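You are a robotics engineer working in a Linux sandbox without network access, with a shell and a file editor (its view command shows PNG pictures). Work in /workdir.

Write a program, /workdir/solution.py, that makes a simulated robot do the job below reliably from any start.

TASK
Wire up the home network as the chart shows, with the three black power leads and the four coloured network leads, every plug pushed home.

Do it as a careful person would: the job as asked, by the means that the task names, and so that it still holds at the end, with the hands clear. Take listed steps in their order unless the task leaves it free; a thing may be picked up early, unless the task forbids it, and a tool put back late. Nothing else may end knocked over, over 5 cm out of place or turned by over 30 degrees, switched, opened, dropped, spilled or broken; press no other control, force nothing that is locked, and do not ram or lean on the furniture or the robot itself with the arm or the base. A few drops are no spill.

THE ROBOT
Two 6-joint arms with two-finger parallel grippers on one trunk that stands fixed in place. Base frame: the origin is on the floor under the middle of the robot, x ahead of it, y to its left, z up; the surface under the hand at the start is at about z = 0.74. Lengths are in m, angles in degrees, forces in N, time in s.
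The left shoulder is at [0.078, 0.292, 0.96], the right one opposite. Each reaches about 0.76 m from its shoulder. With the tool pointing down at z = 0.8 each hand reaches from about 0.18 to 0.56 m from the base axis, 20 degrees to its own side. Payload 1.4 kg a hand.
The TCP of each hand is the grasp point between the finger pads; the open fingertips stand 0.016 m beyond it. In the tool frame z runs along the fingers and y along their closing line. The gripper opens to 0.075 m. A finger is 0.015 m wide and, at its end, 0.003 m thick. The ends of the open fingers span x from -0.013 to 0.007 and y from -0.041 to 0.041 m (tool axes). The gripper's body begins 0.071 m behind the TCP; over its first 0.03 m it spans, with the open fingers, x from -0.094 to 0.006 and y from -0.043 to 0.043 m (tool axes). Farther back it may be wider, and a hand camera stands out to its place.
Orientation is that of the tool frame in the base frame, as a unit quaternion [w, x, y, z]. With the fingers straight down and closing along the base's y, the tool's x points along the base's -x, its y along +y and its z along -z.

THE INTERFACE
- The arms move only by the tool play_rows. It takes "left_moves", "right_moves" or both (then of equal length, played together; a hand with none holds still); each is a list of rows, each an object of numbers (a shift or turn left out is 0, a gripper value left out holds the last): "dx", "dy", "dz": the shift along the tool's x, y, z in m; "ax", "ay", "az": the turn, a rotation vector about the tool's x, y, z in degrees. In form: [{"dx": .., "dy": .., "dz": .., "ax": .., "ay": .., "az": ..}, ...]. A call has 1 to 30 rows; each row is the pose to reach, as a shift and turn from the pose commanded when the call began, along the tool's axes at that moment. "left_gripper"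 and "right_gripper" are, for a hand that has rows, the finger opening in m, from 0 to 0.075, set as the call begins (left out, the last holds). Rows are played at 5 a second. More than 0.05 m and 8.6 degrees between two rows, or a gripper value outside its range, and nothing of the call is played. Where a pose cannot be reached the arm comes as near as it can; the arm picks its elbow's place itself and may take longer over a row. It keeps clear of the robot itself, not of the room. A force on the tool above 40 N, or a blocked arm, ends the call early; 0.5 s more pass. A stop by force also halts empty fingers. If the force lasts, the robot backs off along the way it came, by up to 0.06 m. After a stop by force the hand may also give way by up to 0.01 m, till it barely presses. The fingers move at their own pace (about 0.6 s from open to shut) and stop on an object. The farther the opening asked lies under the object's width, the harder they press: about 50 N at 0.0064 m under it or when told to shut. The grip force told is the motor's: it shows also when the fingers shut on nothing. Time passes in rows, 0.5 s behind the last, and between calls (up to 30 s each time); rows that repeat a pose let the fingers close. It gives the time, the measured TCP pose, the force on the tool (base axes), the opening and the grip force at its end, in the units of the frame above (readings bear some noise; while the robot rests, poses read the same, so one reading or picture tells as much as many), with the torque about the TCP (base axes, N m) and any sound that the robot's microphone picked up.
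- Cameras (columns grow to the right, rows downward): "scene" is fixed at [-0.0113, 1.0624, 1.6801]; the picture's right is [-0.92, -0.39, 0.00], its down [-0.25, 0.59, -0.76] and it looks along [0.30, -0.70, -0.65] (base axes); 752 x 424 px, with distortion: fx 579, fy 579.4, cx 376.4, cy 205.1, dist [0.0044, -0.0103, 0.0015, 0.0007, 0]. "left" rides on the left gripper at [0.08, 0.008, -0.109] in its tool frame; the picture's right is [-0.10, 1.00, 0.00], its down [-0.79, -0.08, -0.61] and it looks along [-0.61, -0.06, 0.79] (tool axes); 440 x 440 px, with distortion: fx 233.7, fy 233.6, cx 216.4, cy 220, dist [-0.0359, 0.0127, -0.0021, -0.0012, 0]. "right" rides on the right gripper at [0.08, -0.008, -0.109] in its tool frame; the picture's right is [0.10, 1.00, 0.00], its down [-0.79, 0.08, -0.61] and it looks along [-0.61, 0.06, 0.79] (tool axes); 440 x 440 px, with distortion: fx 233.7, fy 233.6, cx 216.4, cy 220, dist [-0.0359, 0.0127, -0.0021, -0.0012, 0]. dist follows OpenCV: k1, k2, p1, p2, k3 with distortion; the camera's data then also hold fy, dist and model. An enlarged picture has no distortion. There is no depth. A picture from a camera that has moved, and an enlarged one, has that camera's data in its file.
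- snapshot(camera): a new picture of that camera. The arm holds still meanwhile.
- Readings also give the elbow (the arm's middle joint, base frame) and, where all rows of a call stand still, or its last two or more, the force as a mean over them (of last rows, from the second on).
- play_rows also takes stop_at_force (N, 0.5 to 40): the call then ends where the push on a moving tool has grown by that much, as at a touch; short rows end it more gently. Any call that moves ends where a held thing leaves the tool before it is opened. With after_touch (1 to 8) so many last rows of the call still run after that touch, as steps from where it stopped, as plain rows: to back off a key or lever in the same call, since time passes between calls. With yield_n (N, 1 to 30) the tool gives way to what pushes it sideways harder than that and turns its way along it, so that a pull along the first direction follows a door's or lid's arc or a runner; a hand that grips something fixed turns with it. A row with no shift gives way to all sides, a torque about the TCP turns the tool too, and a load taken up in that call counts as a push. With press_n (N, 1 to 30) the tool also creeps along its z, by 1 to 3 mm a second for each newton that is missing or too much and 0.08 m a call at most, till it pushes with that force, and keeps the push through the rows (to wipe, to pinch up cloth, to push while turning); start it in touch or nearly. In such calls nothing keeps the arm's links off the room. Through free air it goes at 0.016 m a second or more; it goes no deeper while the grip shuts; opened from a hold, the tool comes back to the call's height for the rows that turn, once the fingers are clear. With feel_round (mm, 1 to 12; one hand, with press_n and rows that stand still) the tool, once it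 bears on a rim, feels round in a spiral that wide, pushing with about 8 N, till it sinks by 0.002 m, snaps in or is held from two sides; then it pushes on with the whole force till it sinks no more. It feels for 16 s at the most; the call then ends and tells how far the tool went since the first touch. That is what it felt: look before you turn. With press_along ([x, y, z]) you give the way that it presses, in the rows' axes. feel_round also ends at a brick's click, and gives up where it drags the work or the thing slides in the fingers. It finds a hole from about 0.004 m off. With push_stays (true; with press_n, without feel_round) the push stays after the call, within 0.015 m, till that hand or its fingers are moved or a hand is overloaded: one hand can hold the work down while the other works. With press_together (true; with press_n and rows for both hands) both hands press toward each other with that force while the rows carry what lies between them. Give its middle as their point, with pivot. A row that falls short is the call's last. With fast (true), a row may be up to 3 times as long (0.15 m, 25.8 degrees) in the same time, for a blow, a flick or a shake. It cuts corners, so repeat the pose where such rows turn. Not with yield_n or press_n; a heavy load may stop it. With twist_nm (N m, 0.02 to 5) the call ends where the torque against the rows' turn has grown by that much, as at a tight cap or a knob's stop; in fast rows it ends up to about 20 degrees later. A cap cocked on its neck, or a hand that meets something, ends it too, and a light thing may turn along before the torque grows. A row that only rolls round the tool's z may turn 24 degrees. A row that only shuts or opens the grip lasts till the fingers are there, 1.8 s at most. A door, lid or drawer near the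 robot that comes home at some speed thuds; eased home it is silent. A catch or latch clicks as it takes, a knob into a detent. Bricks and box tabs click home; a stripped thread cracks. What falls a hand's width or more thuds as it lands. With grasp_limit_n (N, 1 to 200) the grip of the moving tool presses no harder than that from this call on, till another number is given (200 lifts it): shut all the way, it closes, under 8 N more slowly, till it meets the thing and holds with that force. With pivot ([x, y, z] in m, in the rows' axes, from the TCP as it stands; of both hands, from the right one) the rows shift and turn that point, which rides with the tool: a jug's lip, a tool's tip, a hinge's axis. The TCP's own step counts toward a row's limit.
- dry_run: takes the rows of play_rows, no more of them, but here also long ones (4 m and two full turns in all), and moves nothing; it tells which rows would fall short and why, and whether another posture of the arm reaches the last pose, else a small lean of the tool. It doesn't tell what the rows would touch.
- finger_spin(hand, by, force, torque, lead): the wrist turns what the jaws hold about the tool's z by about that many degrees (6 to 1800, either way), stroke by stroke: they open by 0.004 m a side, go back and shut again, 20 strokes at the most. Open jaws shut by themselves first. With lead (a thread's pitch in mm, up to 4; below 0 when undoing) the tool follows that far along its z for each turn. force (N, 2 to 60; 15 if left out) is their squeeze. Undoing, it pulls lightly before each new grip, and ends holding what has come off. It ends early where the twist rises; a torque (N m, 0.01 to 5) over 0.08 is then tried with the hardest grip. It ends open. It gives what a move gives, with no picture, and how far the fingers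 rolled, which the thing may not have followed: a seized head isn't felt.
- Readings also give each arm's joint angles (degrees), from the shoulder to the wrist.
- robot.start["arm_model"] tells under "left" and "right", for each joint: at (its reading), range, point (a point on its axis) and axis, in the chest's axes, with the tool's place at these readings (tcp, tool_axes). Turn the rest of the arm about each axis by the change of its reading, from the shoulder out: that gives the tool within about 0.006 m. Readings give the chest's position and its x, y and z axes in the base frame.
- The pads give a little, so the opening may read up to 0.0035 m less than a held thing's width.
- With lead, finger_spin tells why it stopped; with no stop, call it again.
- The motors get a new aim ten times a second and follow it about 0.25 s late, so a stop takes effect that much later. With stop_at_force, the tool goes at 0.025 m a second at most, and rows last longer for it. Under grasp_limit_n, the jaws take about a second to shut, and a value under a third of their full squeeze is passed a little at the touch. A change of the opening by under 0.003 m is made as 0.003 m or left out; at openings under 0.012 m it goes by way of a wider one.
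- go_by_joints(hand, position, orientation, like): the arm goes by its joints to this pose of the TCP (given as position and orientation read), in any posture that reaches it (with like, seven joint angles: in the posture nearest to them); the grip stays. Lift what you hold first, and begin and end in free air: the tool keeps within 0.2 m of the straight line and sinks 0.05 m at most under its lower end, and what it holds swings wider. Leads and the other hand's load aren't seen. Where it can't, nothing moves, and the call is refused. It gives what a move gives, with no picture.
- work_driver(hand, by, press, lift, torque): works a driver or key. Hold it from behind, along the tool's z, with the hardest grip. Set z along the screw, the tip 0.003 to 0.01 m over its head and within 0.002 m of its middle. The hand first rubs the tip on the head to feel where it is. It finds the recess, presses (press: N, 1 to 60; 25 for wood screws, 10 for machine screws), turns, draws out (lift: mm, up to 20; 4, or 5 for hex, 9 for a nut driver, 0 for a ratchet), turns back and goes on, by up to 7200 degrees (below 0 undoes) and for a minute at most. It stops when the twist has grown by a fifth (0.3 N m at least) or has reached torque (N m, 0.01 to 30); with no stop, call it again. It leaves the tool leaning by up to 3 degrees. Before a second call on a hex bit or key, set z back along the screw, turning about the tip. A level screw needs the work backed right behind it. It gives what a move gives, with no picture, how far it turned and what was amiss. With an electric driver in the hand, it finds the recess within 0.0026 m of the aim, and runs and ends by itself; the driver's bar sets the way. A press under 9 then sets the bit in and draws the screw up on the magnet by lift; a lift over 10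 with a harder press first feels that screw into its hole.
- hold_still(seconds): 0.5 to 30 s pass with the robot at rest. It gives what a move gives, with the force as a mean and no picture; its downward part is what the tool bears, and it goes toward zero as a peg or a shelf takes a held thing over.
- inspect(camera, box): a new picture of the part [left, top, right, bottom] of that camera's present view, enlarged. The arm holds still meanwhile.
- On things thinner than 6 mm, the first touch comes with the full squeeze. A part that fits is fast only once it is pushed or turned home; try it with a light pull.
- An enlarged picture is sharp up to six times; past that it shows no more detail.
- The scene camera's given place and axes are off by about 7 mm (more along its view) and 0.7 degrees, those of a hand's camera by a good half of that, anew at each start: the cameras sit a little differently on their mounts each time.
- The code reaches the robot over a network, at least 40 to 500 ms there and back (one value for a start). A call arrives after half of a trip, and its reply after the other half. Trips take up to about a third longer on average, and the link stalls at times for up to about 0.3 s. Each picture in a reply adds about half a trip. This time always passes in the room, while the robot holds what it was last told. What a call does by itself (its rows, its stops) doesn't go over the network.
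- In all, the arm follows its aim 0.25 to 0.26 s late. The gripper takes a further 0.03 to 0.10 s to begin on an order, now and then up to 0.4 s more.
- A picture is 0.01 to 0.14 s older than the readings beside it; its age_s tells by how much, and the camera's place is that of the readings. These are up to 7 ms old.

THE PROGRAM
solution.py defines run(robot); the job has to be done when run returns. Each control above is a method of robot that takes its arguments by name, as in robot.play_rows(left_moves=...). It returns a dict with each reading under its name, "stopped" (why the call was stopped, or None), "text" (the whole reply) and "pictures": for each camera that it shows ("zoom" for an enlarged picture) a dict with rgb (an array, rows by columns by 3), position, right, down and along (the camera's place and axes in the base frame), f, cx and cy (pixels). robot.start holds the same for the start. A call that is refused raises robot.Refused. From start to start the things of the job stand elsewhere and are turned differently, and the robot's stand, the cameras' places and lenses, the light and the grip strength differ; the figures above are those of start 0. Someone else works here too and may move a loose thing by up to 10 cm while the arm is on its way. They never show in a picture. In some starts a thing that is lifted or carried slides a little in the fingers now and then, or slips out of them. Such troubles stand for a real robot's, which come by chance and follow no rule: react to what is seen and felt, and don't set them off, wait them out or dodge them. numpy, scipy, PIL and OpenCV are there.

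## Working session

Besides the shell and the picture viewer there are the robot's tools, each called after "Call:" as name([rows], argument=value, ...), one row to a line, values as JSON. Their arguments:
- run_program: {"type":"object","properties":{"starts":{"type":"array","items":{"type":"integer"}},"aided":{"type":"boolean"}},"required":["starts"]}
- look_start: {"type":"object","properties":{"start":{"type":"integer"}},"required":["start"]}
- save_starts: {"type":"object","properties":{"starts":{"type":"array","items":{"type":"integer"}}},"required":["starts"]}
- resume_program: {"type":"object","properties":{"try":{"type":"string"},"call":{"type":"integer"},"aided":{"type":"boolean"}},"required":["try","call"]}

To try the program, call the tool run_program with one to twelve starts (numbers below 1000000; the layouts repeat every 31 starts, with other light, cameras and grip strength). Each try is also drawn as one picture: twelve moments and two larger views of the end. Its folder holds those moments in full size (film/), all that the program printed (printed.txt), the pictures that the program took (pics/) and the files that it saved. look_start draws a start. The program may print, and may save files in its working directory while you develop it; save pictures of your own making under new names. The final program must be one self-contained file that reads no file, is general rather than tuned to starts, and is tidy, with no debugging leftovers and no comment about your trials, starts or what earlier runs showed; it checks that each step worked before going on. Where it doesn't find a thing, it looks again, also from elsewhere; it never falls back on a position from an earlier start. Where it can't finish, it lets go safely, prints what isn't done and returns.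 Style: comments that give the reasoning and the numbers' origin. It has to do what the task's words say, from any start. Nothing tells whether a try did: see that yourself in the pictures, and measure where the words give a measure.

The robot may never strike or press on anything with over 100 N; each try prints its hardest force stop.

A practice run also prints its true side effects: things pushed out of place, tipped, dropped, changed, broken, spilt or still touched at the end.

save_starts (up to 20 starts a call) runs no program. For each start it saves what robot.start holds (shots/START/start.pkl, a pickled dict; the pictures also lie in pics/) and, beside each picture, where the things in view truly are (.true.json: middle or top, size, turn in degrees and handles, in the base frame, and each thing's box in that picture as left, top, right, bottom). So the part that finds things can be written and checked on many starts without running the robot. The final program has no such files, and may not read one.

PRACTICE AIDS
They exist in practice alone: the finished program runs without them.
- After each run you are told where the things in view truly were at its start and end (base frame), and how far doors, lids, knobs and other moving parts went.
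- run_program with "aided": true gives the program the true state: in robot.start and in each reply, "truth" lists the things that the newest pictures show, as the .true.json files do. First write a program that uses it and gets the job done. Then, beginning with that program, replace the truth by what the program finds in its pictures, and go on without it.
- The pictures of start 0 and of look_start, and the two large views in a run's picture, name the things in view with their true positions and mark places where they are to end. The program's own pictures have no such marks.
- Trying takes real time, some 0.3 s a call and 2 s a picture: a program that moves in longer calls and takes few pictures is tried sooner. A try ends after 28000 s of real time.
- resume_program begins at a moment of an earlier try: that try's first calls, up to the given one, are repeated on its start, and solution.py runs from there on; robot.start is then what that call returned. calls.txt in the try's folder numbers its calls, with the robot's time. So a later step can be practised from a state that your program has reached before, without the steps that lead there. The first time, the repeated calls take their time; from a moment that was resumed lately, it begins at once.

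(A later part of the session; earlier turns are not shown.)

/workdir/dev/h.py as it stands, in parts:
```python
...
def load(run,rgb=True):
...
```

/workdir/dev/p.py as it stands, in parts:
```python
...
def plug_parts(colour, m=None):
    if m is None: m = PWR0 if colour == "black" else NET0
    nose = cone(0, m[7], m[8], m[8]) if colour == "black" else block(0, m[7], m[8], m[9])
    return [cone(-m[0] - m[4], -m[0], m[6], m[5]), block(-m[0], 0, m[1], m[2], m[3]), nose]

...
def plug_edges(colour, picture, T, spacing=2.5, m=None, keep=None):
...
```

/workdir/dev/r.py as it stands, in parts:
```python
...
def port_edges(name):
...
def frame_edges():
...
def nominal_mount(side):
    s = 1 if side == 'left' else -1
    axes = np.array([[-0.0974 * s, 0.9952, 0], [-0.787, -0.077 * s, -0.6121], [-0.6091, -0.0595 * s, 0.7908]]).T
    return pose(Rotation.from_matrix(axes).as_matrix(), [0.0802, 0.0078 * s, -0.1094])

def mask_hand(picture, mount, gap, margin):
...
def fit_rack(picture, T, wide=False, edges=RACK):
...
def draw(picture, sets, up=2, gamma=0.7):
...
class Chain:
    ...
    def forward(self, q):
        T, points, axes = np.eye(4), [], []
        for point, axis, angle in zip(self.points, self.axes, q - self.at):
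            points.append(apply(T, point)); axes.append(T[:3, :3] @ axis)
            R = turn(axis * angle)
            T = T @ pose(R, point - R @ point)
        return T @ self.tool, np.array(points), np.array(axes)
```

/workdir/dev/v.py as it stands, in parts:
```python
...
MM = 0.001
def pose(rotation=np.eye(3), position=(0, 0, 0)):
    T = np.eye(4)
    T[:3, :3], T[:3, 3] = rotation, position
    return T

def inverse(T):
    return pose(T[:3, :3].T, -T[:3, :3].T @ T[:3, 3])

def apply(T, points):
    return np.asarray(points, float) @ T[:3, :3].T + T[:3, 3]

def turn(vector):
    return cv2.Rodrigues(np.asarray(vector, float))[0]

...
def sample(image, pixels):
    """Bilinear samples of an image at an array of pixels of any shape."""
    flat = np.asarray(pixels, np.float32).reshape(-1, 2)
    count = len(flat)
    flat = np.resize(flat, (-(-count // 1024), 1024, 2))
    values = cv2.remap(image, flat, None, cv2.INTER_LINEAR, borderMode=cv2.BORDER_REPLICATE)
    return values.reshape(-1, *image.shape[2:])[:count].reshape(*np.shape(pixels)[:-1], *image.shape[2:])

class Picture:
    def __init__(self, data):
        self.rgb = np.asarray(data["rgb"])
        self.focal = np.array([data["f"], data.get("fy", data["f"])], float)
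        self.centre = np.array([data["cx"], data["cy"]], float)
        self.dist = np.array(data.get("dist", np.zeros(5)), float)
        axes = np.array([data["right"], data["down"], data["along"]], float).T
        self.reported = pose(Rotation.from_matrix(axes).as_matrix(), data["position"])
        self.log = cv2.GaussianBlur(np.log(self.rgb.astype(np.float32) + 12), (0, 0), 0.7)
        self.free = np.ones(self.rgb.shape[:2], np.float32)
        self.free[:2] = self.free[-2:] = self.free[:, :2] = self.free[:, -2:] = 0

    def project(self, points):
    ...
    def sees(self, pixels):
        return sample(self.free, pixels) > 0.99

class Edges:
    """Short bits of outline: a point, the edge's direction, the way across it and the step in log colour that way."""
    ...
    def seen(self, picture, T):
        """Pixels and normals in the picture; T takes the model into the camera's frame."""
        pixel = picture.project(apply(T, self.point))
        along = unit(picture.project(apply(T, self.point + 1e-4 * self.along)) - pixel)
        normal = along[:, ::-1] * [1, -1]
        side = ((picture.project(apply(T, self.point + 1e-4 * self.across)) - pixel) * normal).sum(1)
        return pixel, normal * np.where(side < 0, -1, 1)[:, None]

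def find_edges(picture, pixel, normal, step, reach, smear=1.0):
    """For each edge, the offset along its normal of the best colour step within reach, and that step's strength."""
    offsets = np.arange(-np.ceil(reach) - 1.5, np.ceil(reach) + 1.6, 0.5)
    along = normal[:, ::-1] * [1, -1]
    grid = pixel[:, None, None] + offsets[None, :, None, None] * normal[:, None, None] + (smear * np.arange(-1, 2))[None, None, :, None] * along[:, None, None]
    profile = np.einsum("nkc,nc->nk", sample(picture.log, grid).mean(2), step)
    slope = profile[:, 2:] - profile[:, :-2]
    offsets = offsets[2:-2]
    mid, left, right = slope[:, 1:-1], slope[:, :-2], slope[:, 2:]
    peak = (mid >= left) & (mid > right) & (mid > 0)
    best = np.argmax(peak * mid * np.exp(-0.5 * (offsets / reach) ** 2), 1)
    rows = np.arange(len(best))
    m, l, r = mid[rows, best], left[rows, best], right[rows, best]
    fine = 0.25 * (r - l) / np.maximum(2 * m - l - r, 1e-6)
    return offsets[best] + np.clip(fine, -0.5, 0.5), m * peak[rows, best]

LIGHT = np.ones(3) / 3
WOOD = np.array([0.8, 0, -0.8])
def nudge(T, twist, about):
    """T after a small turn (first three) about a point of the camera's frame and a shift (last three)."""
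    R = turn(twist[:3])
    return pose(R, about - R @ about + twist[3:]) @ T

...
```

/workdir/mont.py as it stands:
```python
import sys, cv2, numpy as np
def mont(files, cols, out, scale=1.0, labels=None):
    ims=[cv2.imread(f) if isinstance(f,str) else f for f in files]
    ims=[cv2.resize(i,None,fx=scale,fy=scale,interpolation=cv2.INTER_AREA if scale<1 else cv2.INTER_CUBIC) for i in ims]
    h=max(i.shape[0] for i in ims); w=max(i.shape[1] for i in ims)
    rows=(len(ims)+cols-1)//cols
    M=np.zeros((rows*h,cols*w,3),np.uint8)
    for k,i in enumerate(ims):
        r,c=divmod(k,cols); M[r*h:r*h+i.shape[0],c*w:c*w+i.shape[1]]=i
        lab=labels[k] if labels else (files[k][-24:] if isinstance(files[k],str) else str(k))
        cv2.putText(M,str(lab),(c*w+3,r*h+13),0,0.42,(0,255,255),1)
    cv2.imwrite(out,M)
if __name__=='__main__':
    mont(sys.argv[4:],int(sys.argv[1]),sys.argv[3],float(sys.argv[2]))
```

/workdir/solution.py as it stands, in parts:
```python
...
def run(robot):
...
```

View /workdir/tmp/c.png

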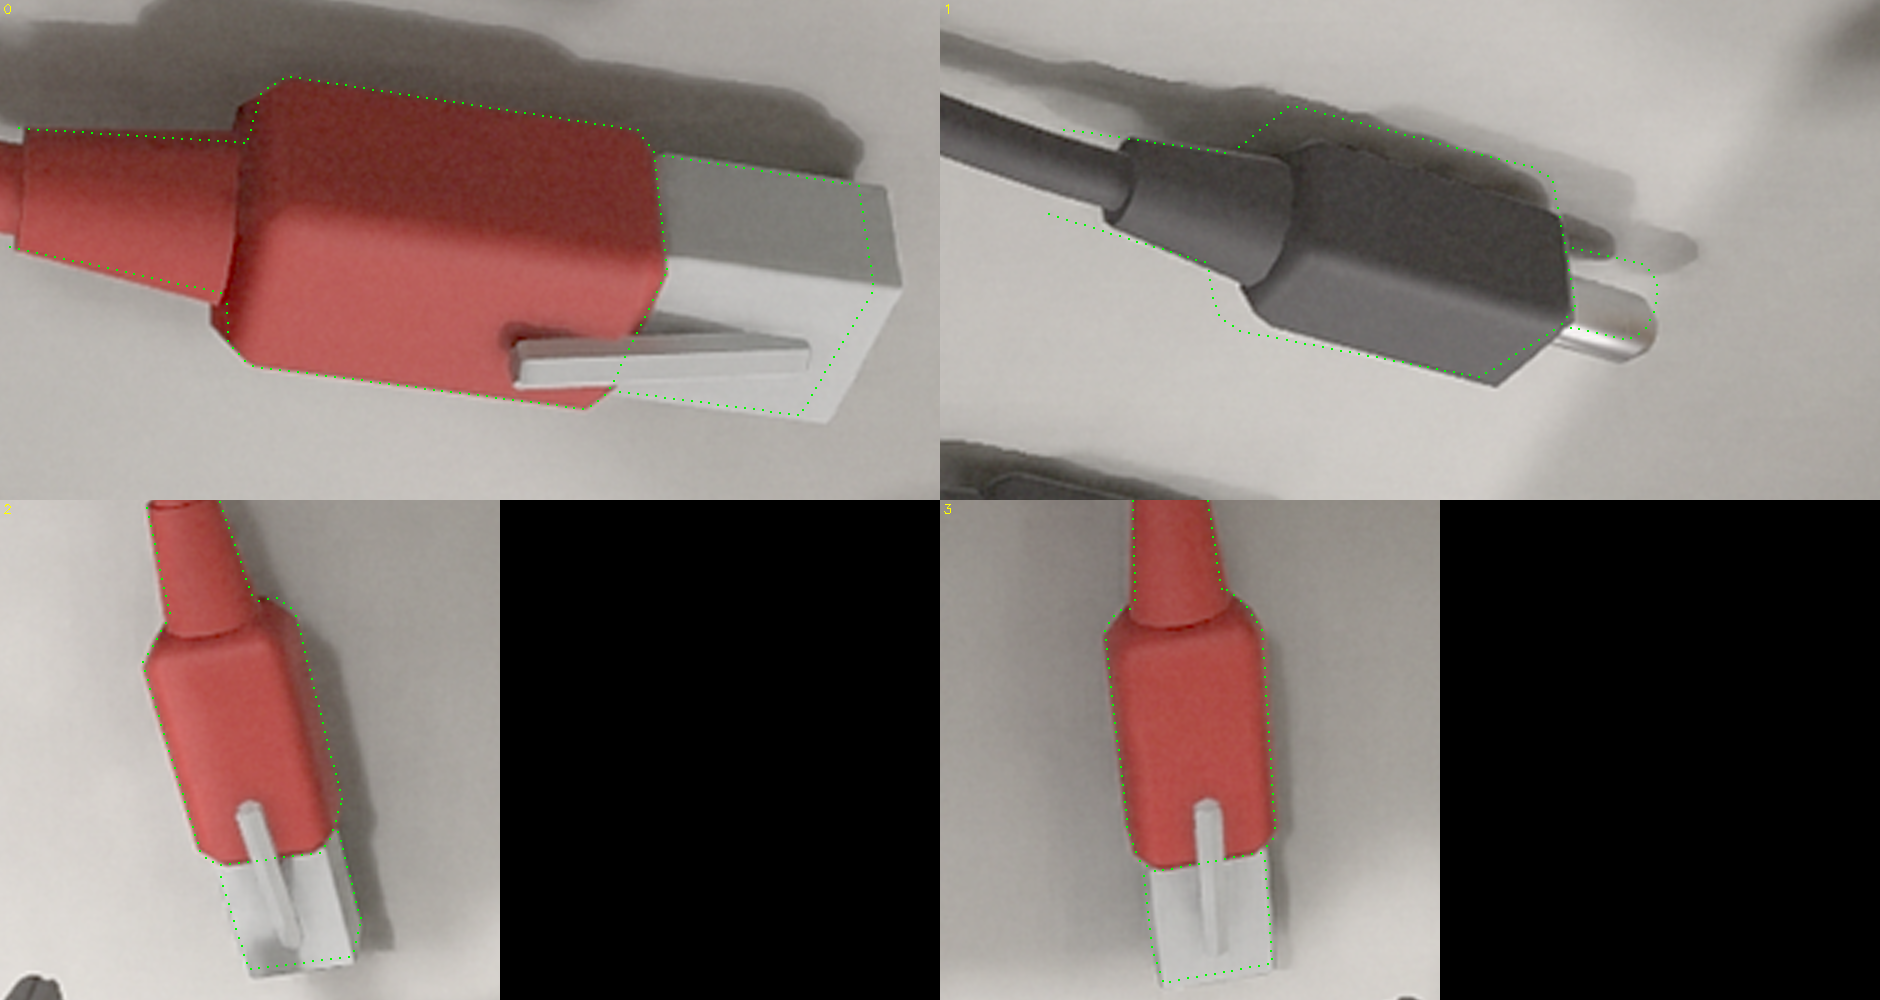

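```bash
cd /workdir; python3 - <<'E'
import re
s=open('dev/v.py').read()
a=s.index('def find_edges'); b=s.index('LIGHT = np.ones')
s=s[:a]+'''def find_edges(picture, pixel, normal, step, reach):
    """For each edge, the offset along its normal of the best colour step within reach, and that step's strength."""
    offsets = np.arange(-np.ceil(reach) - 2.5, np.ceil(reach) + 2.6, 0.5)
    along = normal[:, ::-1] * [1, -1]
    grid = pixel[:, None, None] + offsets[None, :, None, None] * normal[:, None, None] + np.arange(-1, 2)[None, None, :, None] * along[:, None, None]
    profile = sample(picture.smooth, grid).mean(2)
    rise, level, offsets = profile[:, 2:] - profile[:, :-2], profile[:, 1:-1], offsets[1:-1]
    slope = np.einsum("nkc,nc->nk", rise / level, step)
    peak = np.zeros_like(slope)
    peak[:, 3:-3] = (slope * (slope >= np.roll(slope, 1, 1)) * (slope > np.roll(slope, -1, 1)) * (slope > 0))[:, 3:-3]
    rows = np.arange(len(slope))
    best = np.clip(np.argmax(peak * np.exp(-0.5 * (offsets / reach) ** 2), 1), 3, len(offsets) - 4)
    strength = peak[rows, best]
    # A relative step peaks on the dark side of a blurred edge, so the place is taken from the plain step.
    plain = np.einsum("nkc,nc->nk", rise, step / level[rows, best])
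    best = best - 2 + np.argmax(plain[rows[:, None], best[:, None] + np.arange(-2, 3)], 1)
    l, m, r = (plain[rows, best + k] for k in (-1, 0, 1))
    return offsets[best] + np.clip(0.25 * (r - l) / np.maximum(2 * m - l - r, 1e-6), -0.5, 0.5), strength

'''+s[b:]
s=s.replace("self.log = cv2.GaussianBlur(np.log(self.rgb.astype(np.float32) + 12), (0, 0), 0.7)","self.smooth = cv2.GaussianBlur(self.rgb.astype(np.float32) + 12, (0, 0), 0.7)\n        self.log = np.log(self.smooth)")
open('dev/v.py','w').write(s)
E
cat > dev/t6.py <<'E'
import sys; sys.path[:0]=['/workdir/dev','/workdir']
from h import *; from p import *; import g
from scipy.optimize import least_squares
from scipy.sparse import lil_matrix
from mont import mont
np.set_printoptions(suppress=True,linewidth=170)
D,am,chest=pickle.load(open('tmp/cal.pkl','rb'))['006_start5']
ch={h:Chain(am[h],np.array(chest)) for h in am}
V=[]
for run in('005_start5','006_start5'):
    L=load('runs/'+run); last=L[0][2]
    for i,(n,k,r) in enumerate(L):
        if 'left_position' in r: last=r
        if n=='snapshot' and k['camera']!='scene':
            h=k['camera']; ps=[Picture(r['pictures'][h])]
            if L[i+1][0]=='inspect': ps.append(Picture(L[i+1][2]['pictures']['zoom']))
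            if r['pictures'][h]['file'][:3]=='024' and run[2]=='5': continue
            for p in ps: mask_hand(p,nominal_mount(h),last[h+'_finger_gap'],0.007)
            q=np.radians(last[h+'_joint angles'])[JOINTS]
            V.append(dict(h=h,ps=ps,q=q,link=inverse(ch[h].forward(q)[0])@ps[0].reported))
truth=[t for t in json.load(open('shots/5/pics/000_scene.true.json'))['things'] if 'plug' in t['name']]
cols=['red']*2+['black']*4+['yellow']*2+['black']*2
pl0=np.array([[t['centre'][0],t['centre'][1],np.radians(t['yaw']+90)] for t in truth])
names=list(PORTS); parts=[port_edges(n) for n in names]; F=frame_edges(); E0=sum(parts,Edges())+F
grp=np.zeros(len(E0),int); fp=F.point
grp[len(E0)-len(F):]=np.where(fp[:,2]<1e-4,1,np.where(abs(fp[:,1])>0.356,2,np.where(fp[:,2]<0.03,3,4)))
n=len(V)
# x (all in mm / mrad): rack pose 3, scale 1, rack params 8, net 10, pwr 10, plugs 30, kin 24, views 6n
iR,iM,iN,iP,iL,iK,iV=0,4,12,22,32,62,86
x0=np.r_[494.6,-21.4,0,0, 43,5,0,24,0,66,5,357, NET0,[22,5.5,5.5,1.5,12,4.3,3.2,10,2.75,2.75],(pl0*1e3).ravel(),
  np.radians([.63,.92,-.13,1.3,2.13,.46,-.16,-.25,-.31])*1e3,[2.7,3.1,-.4],np.radians([.23,.82,-.07,.94,1.01,-.32,-.09,.14,.03])*1e3,[3.3,3.5,-6.4],np.zeros(6*n)]
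def rackE(x):
    m=x[iM:iN]*MM; E=Edges(E0.table.copy()); P=E.point
    P[:,1]*=1+x[3]*1e-3
    P[grp==0,2]+=m[0]-PORT_Z; P[grp==1,0]=m[1]; P[grp==3,0]=m[2]; P[grp==3,2]=m[3]; P[grp==4,0]=m[4]; P[grp==4,2]=m[5]; P[grp==2,0]=m[6]; P[grp==2,1]=np.sign(P[grp==2,1])*m[7]
    return E
def rackT(x): return pose(turn([0,0,x[2]*1e-3]),[x[0]*1e-3,x[1]*1e-3,0.74])
def cam(x,i):
    v=V[i]; a=(x[iK:iK+12] if v['h']=='left' else x[iK+12:iV])*1e-3; w=x[iV+6*i:iV+6*i+6]*1e-3
    return nudge(inverse(ch[v['h']].forward(v['q']+a[:6])[0]@v['link']@pose(turn(a[6:9]),a[9:])),w,np.array([0,0,0.15]))
def shape(x,j): return x[iP:iL] if cols[j]=='black' else x[iN:iP]
def plugT(x,j):
    a=x[iL+3*j:iL+3*j+3]*1e-3; return pose(turn([0,0,a[2]]),[a[0],a[1],0.746])@pose(position=[(shape(x,j)[0]-shape(x,j)[7])/2*MM,0,0])
x=x0.copy()
for it,reach in enumerate((5,5,4,3,2.5,2,2)):
    E=rackE(x); obs=[]
    for i,v in enumerate(V):
        C=cam(x,i)
        for p in v['ps']:
            z=(p.focal[0]/234)**0.7
            Tr=C@rackT(x)
            if it==0: 
                Tf,hits,frac,_=fit_rack(p,Tr,False,E) if z<1.1 else (Tr,0,0,0)
                if frac>0.6 and hits>40: Tr=Tf
                else: continue
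            px,nn=E.seen(p,Tr); off,st=find_edges(p,px,nn,E.step,reach*z if it else 2); ok=np.flatnonzero((st>0.05)&p.sees(px))
            obs.append((i,p,-1,ok,px[ok]+nn[ok]*off[ok,None],nn[ok],E.weight[ok]))
            for j in range(10):
                T=C@plugT(x,j)
                if it==0 or T[2,3]<0.05 or not p.sees(p.project(T[:3,3][None]))[0]: continue
                keep=[]; Ep=plug_edges(cols[j],p,T,3*z,shape(x,j),keep); px,nn=Ep.seen(p,T); off,st=find_edges(p,px,nn,Ep.step,reach*z); ok=np.flatnonzero((st>0.05)&p.sees(px))
                obs.append((i,p,j,(keep,ok),px[ok]+nn[ok]*off[ok,None],nn[ok],Ep.weight[ok]))
    sg=np.r_[[50,50,10,10],[10]*8,[3]*20,np.tile([0.5,0.5,8],10),np.tile([20,20,20,40,40,40,5,5,5,3,3,4],2),np.tile([2,2,2,.6,.6,.6],n)]; mean=x0.copy(); mean[iK:]=0
    def res(x):
        E=rackE(x); C=[cam(x,i) for i in range(n)]; R=rackT(x); PT=[plugT(x,j) for j in range(10)]; PP=[plug_parts(cols[j],shape(x,j)) for j in range(10)]; o=[]
        for i,p,j,ok,q,nn,w in obs:
            if j<0: X=apply(C[i]@R,E.point[ok])
            else: X=apply(C[i]@PT[j],np.vstack([PP[j][k][a]+f*(PP[j][k][b]-PP[j][k][a]) for k,a,b,f in ok[0]])[ok[1]])
            o.append(((p.project(X)-q)*nn).sum(1)*w**.5)
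        o=np.concatenate(o); o=np.sign(o)*0.4*np.sqrt(np.log1p((o/0.4)**2))
        return np.r_[o,(x-mean)/sg*0.6]
    r0=res(x); S=lil_matrix((len(r0),len(x)),dtype=np.int8); k=0
    for i,p,j,ok,q,nn,w in obs:
        sl=slice(k,k+len(q)); k+=len(q); S[sl,iV+6*i:iV+6*i+6]=1; a=iK+(0 if V[i]['h']=='left' else 12); S[sl,a:a+12]=1
        if j<0: S[sl,:iN]=1
        else: a=iP if cols[j]=='black' else iN; S[sl,a:a+10]=1; S[sl,iL+3*j:iL+3*j+3]=1
    S[np.arange(k,k+len(x)),np.arange(len(x))]=1
    from scipy.optimize._numdiff import approx_derivative, group_columns
    gc=group_columns(S)
    for _ in range(4):
        J=approx_derivative(res,x,method='2-point',abs_step=1e-3,sparsity=(S,gc)); r0=res(x); H=(J.T@J).toarray(); dx=-np.linalg.solve(H,J.T@r0)
        for a in(1,.5,.25,.1):
            if (res(x+a*dx)**2).sum()<(r0**2).sum(): x=x+a*dx; break
    print(it,np.median(abs(res(x))).round(3),np.round(x[:iN],2),flush=True)
print('net',np.round(x[iN:iP],2),'\npwr',np.round(x[iP:iL],2),'\nplugs',np.round((x-x0)[iL:iK].reshape(-1,3),1).tolist())
for a in(x[iK:iK+12],x[iK+12:iV]): print(np.round(np.degrees(a[:9]*1e-3),2),np.round(a[9:],1))
print('view rms',np.round(x[iV:].reshape(-1,6).std(0),2))
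pickle.dump(x,open('tmp/x6.pkl','wb'))
ims=[]
for i in(10,9,1):
    p=V[i]['ps'][1]; C=cam(x,i)
    ims.append(draw(p,[(rackE(x),C@rackT(x),(255,0,0))]+[(plug_edges(cols[j],p,C@plugT(x,j),4,shape(x,j)),C@plugT(x,j),(0,255,0)) for j in range(4)],2,0.5)[...,::-1])
mont(ims,3,'tmp/c.png',0.75)
E
time python3 dev/t6.py
```

```text
0 0.251 [494.97 -19.17   2.57   0.36  46.1    7.74   1.53  28.09   1.77  69.61   4.88 359.47]
1 0.267 [498.71 -20.7    1.68   2.84  44.71   4.84   1.82  26.48   1.67  68.22   5.31 360.6 ]
2 0.224 [499.07 -21.2   -1.42   3.68  44.67   4.83   1.82  26.45   1.67  68.18   5.67 361.19]
3 0.218 [499.26 -21.26  -1.84   3.88  44.65   4.8    1.77  26.46   1.64  68.18   5.78 361.39]
4 0.218 [499.42 -21.29  -2.01   3.98  44.68   4.86   1.79  26.47   1.65  68.21   5.74 361.43]
5 0.213 [499.58 -21.31  -2.02   4.14  44.71   4.9    1.84  26.47   1.69  68.23   5.66 361.45]
6 0.21 [499.84 -21.37  -2.14   4.35  44.75   4.97   1.84  26.52   1.71  68.26   5.74 361.55]
net [21.09  6.92  6.06  2.3  13.76  6.61  2.1  12.88  5.39  4.04] 
pwr [26.36  5.94  5.82  2.2  11.31  6.83  3.12  2.98  1.24  2.75] 
plugs [[-0.6, 1.9, -3.8], [-0.7, 0.8, -7.7], [0.2, 0.1, -5.4], [-0.3, 0.6, -2.1], [0.3, -0.2, -0.3], [-0.3, 0.3, 2.1], [-1.4, 0.0, -6.4], [-0.7, -0.3, -6.8], [-0.5, -0.3, 3.7], [-0.4, -0.5, -2.1]]
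[ 0.57  0.9  -0.39  1.11  2.16  0.83 -0.45 -0.54  0.24] [5.  5.  0.2]
[-0.09  0.89 -0.45  0.99  1.15 -0.76 -0.25  0.04  0.22] [ 5.2  6.3 -6.6]
view rms [1.09 1.74 1.95 0.88 0.45 0.49]
real	0m41.611s
user	0m40.747s
sys	0m0.916s
```

View /workdir/tmp/c.png

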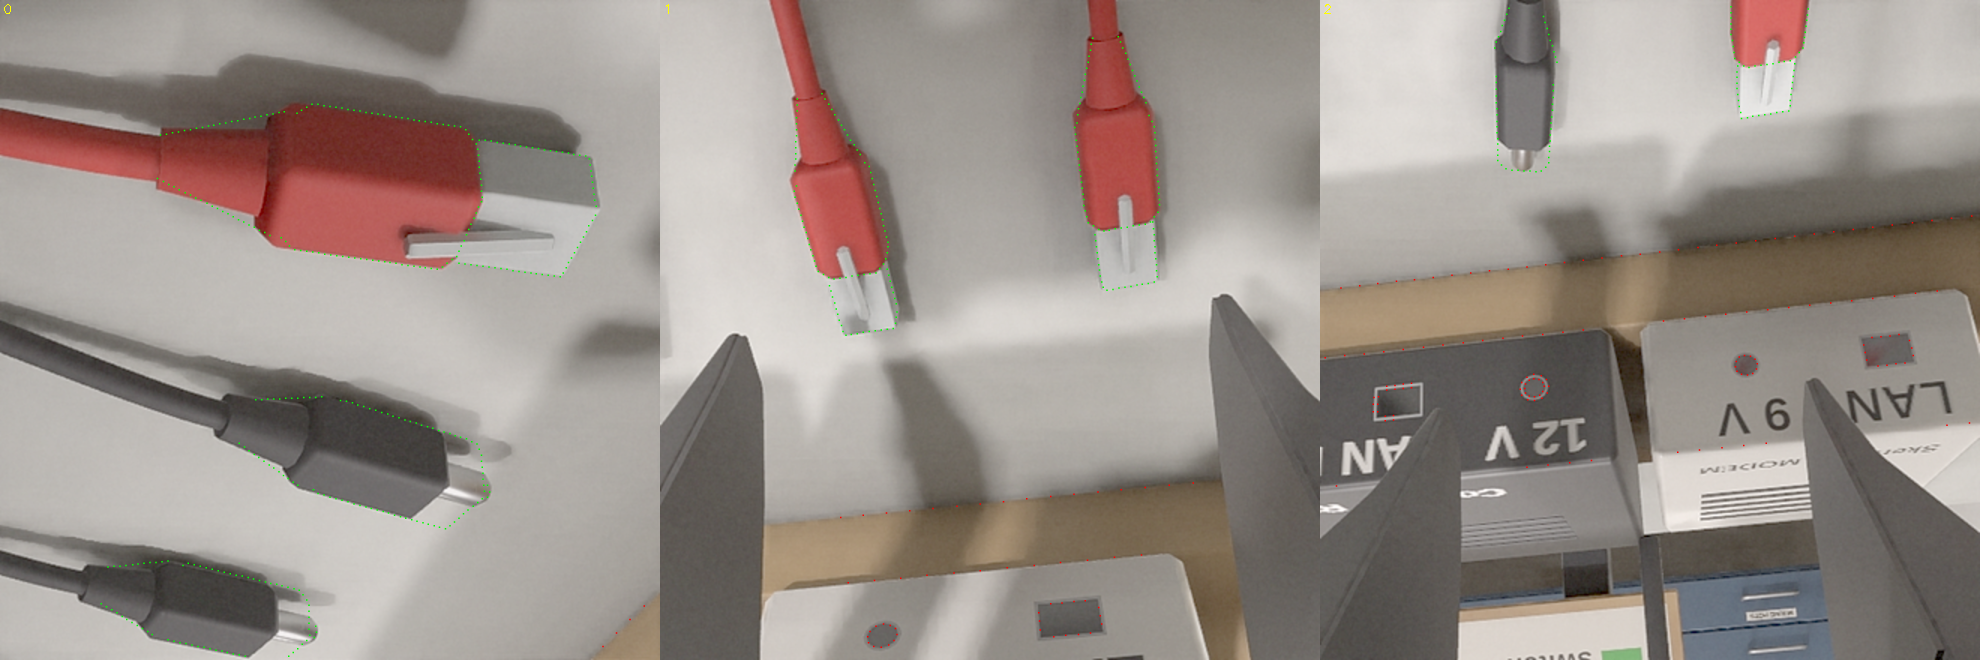

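```bash
cd /workdir; sed -e '/^x=x0.copy()/,$d' dev/t6.py > dev/t7.py; cat >> dev/t7.py <<'E'
x=pickle.load(open('tmp/x6.pkl','rb'))
ims=[]
for i,j in((10,1),(10,2)):
    p=V[i]['ps'][1]; C=cam(x,i); a=x[iL+3*j:iL+3*j+3]*1e-3; T=C@pose(turn([0,0,a[2]]),[a[0],a[1],0.746]); print(inverse(T)[:3,3])
    for z in(0,6):
        u,v=np.meshgrid(np.arange(900),np.arange(380)); G=np.stack([-38+u/15,14-v/15,z+0*u],-1)*MM
        im=sample(p.log,p.project(apply(T,G))); im=np.clip((im-3)/2.5*255,0,255).astype(np.uint8)
        for xx in range(-35,22,5): im[::6,(xx+38)*15]=(255,255,0); cv2.putText(im,str(xx),((xx+38)*15,12),0,0.4,(255,255,0))
        for y in range(-10,14,2): im[(14-y)*15,::6]=(0,255,0); cv2.putText(im,str(y),(0,(14-y)*15),0,0.4,(255,255,0))
        ims.append(im[...,::-1])
mont(ims,2,'tmp/c.png')
E
python3 dev/t7.py
```

```text
[-0.03947442  0.1132182   0.11206297]
[-0.09739852  0.14555894  0.11206297]
```

View /workdir/tmp/c.png

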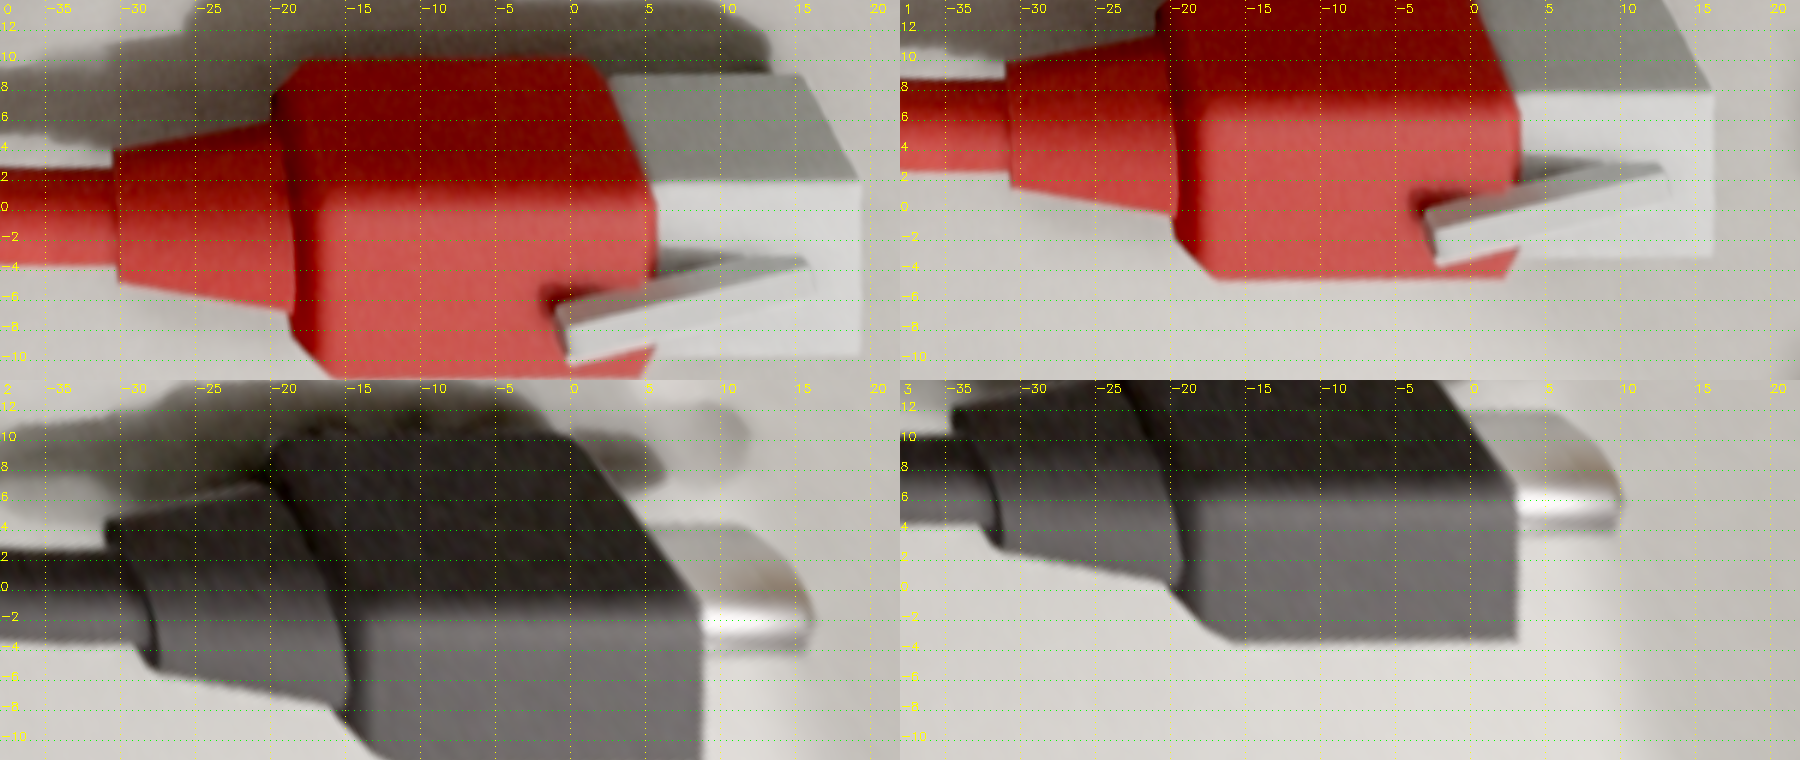

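```bash
cd /workdir; sed -i -e 's/43,5,0,24,0,66,5,357, NET0,\[22,5.5,5.5,1.5,12,4.3,3.2,10,2.75,2.75\]/44.7,5,1.8,26.5,1.7,68.2,5,360, [23,7,6,1.5,11.5,4.5,3.1,14,5.8,4],[23.5,6,6,1.5,12,4.5,3.1,10.5,2.7,2.7]/' -e 's/sg=np.r_\[\[50,50,10,10\],\[10\]\*8,\[3\]\*20/sg=np.r_[[50,50,10,0.3],[10]*8,([0.3,.1,.1,.2,.2,.05,.05,.3,.1,.1] if it>2 else [0.003]*10)*2/' -e 's/x0=np.r_\[494.6,-21.4,0,0/x0=np.r_[499,-21.4,-2,0/' dev/t6.py; python3 dev/t6.py
```

```text
0 0.533 [494.08 -20.43   2.39   0.1   41.82  20.75 -11.91  41.78   2.15  65.17   5.59 359.79]
1 0.391 [495.48 -20.43   2.28   0.7   43.91   2.9  -10.53  37.77   1.99  67.27   5.49 360.07]
2 0.314 [495.98 -20.58   1.67   0.91  44.41   4.42   1.82  26.27   1.69  67.87   5.63 360.18]
3 0.229 [496.38 -20.54   0.92   0.16  44.66   5.11   1.83  26.51   1.72  68.05   5.63 359.79]
4 0.219 [497.4  -20.65   0.35   0.31  44.73   5.29   1.93  26.54   1.72  68.13   5.67 359.84]
5 0.202 [498.35 -20.84  -1.35   0.51  44.83   5.47   2.04  26.58   1.81  68.19   5.85 360.09]
6 0.192 [498.84 -20.95  -2.67   0.63  44.85   5.51   2.08  26.59   1.8   68.22   5.86 360.29]
net [23.15  6.89  5.91  2.22 11.52  4.57  3.11 13.18  5.51  3.81] 
pwr [28.92  5.88  5.63  1.91 12.01  4.7   3.1   9.78  2.29  2.7 ] 
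plugs [[-1.9, 1.1, -8.0], [-2.1, 0.4, -8.0], [1.2, -0.6, -5.9], [0.7, 0.0, -4.8], [1.2, -0.6, -1.1], [0.4, 0.2, -0.9], [-2.7, 0.4, -5.2], [-2.2, 0.3, -10.1], [0.3, 0.3, 0.9], [0.2, 0.3, -2.5]]
[ 0.62  0.72 -0.08  0.92  2.08  0.86 -0.62 -0.46  0.34] [4.9 4.4 0.9]
[-0.04  0.71 -0.17  0.89  1.07 -0.7  -0.43 -0.05  0.15] [ 6.   5.8 -5.7]
view rms [1.43 1.9  2.28 0.93 0.49 0.54]
```

View /workdir/tmp/c.png

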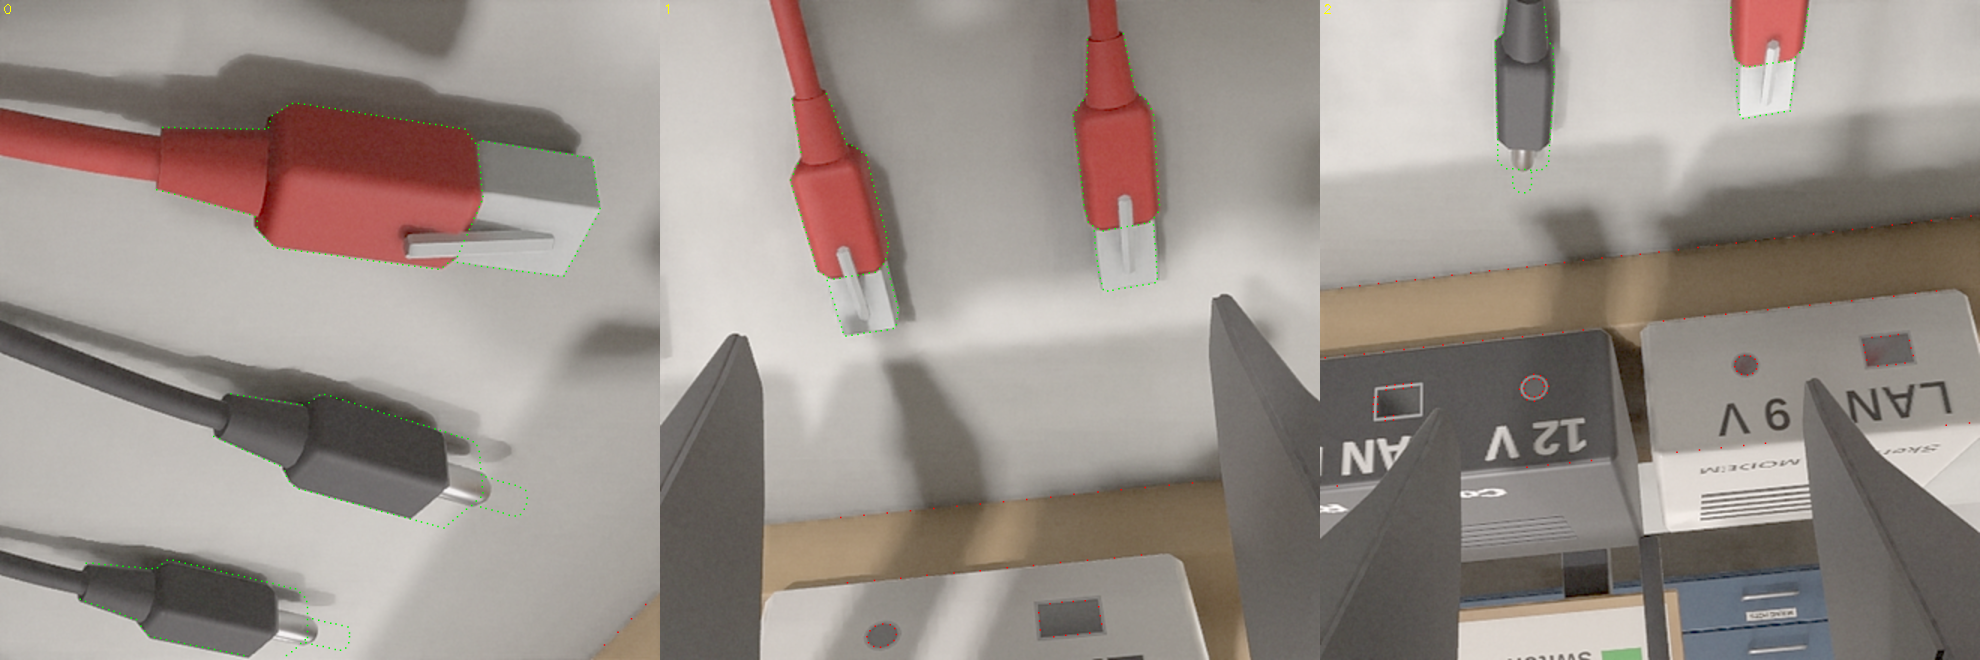

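```bash
cd /workdir; sed -i -e 's/\[23.5,6,6,1.5,12,4.5,3.1,10.5,2.7,2.7\]/[22,6,6,2,12,4.5,3.1,10,2.7,2.7]/' -e 's/\[23,7,6,1.5,11.5,4.5,3.1,14,5.8,4\]/[23,7,6,2.2,11.5,4.5,3.1,13.2,5.6,3.9]/' -e 's/np.tile(\[0.5,0.5,8\],10)/np.tile([3,0.7,8],10)/' -e 's/^names=list(PORTS)/pl0[:,0]-=0.0025*np.cos(pl0[:,2]); pl0[:,1]-=0.0025*np.sin(pl0[:,2])\nnames=list(PORTS)/' -e 's/if it==0: $/if False:/' -e 's/reach\*z if it else 2/reach*z/' -e 's/if it==0 or T/if T/' -e 's/enumerate((5,5,4,3,2.5,2,2))/enumerate((3,3,3,2.5,2.5,2,2))/' -e "s/^x=x0.copy()/x=x0.copy(); xo=pickle.load(open('tmp\/x6.pkl','rb')); x[:iN]=xo[:iN]; x[iK:]=xo[iK:]/" dev/t6.py; python3 dev/t6.py
```

```text
0 0.231 [496.3  -20.71  -1.96   1.08  44.89   5.48   2.15  26.57   1.84  68.26   5.86 360.57]
1 0.232 [496.3  -20.72  -2.23   1.04  44.92   5.54   2.11  26.63   1.85  68.28   5.98 360.72]
2 0.231 [496.28 -20.72  -2.29   1.04  44.92   5.52   2.12  26.62   1.87  68.27   5.98 360.77]
3 0.182 [496.04 -20.75  -1.82   0.31  44.78   5.41   2.05  26.54   1.76  68.15   5.79 360.33]
4 0.18 [496.06 -20.78  -1.78   0.32  44.78   5.41   2.04  26.54   1.72  68.16   5.8  360.35]
5 0.176 [496.06 -20.78  -1.82   0.32  44.77   5.39   2.08  26.51   1.75  68.14   5.76 360.33]
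6 0.177 [496.06 -20.78  -1.83   0.32  44.77   5.39   2.05  26.52   1.75  68.15   5.77 360.34]
net [23.4   6.92  5.95  2.33 11.47  4.55  3.09 12.86  5.44  3.92] 
pwr [23.47  5.92  5.93  2.31 11.87  4.63  3.04  8.4   2.51  2.7 ] 
plugs [[-2.8, 1.3, -4.2], [-2.9, 0.4, -7.3], [-3.3, -0.2, -4.3], [-3.7, 0.5, -3.0], [-3.0, -0.1, 1.6], [-3.8, 0.6, -0.0], [-3.3, 0.5, -5.0], [-2.6, 0.4, -9.1], [-3.8, 0.5, -0.4], [-3.7, 0.5, -1.1]]
[ 0.71  0.44  0.4   0.71  2.08  1.02 -0.59 -0.4   0.41] [ 4.8  4.  -0.2]
[ 0.18  0.56  0.16  0.74  1.1  -0.58 -0.4  -0.1   0.15] [ 5.5  5.7 -6.7]
view rms [1.35 1.8  2.39 0.75 0.35 0.56]
```

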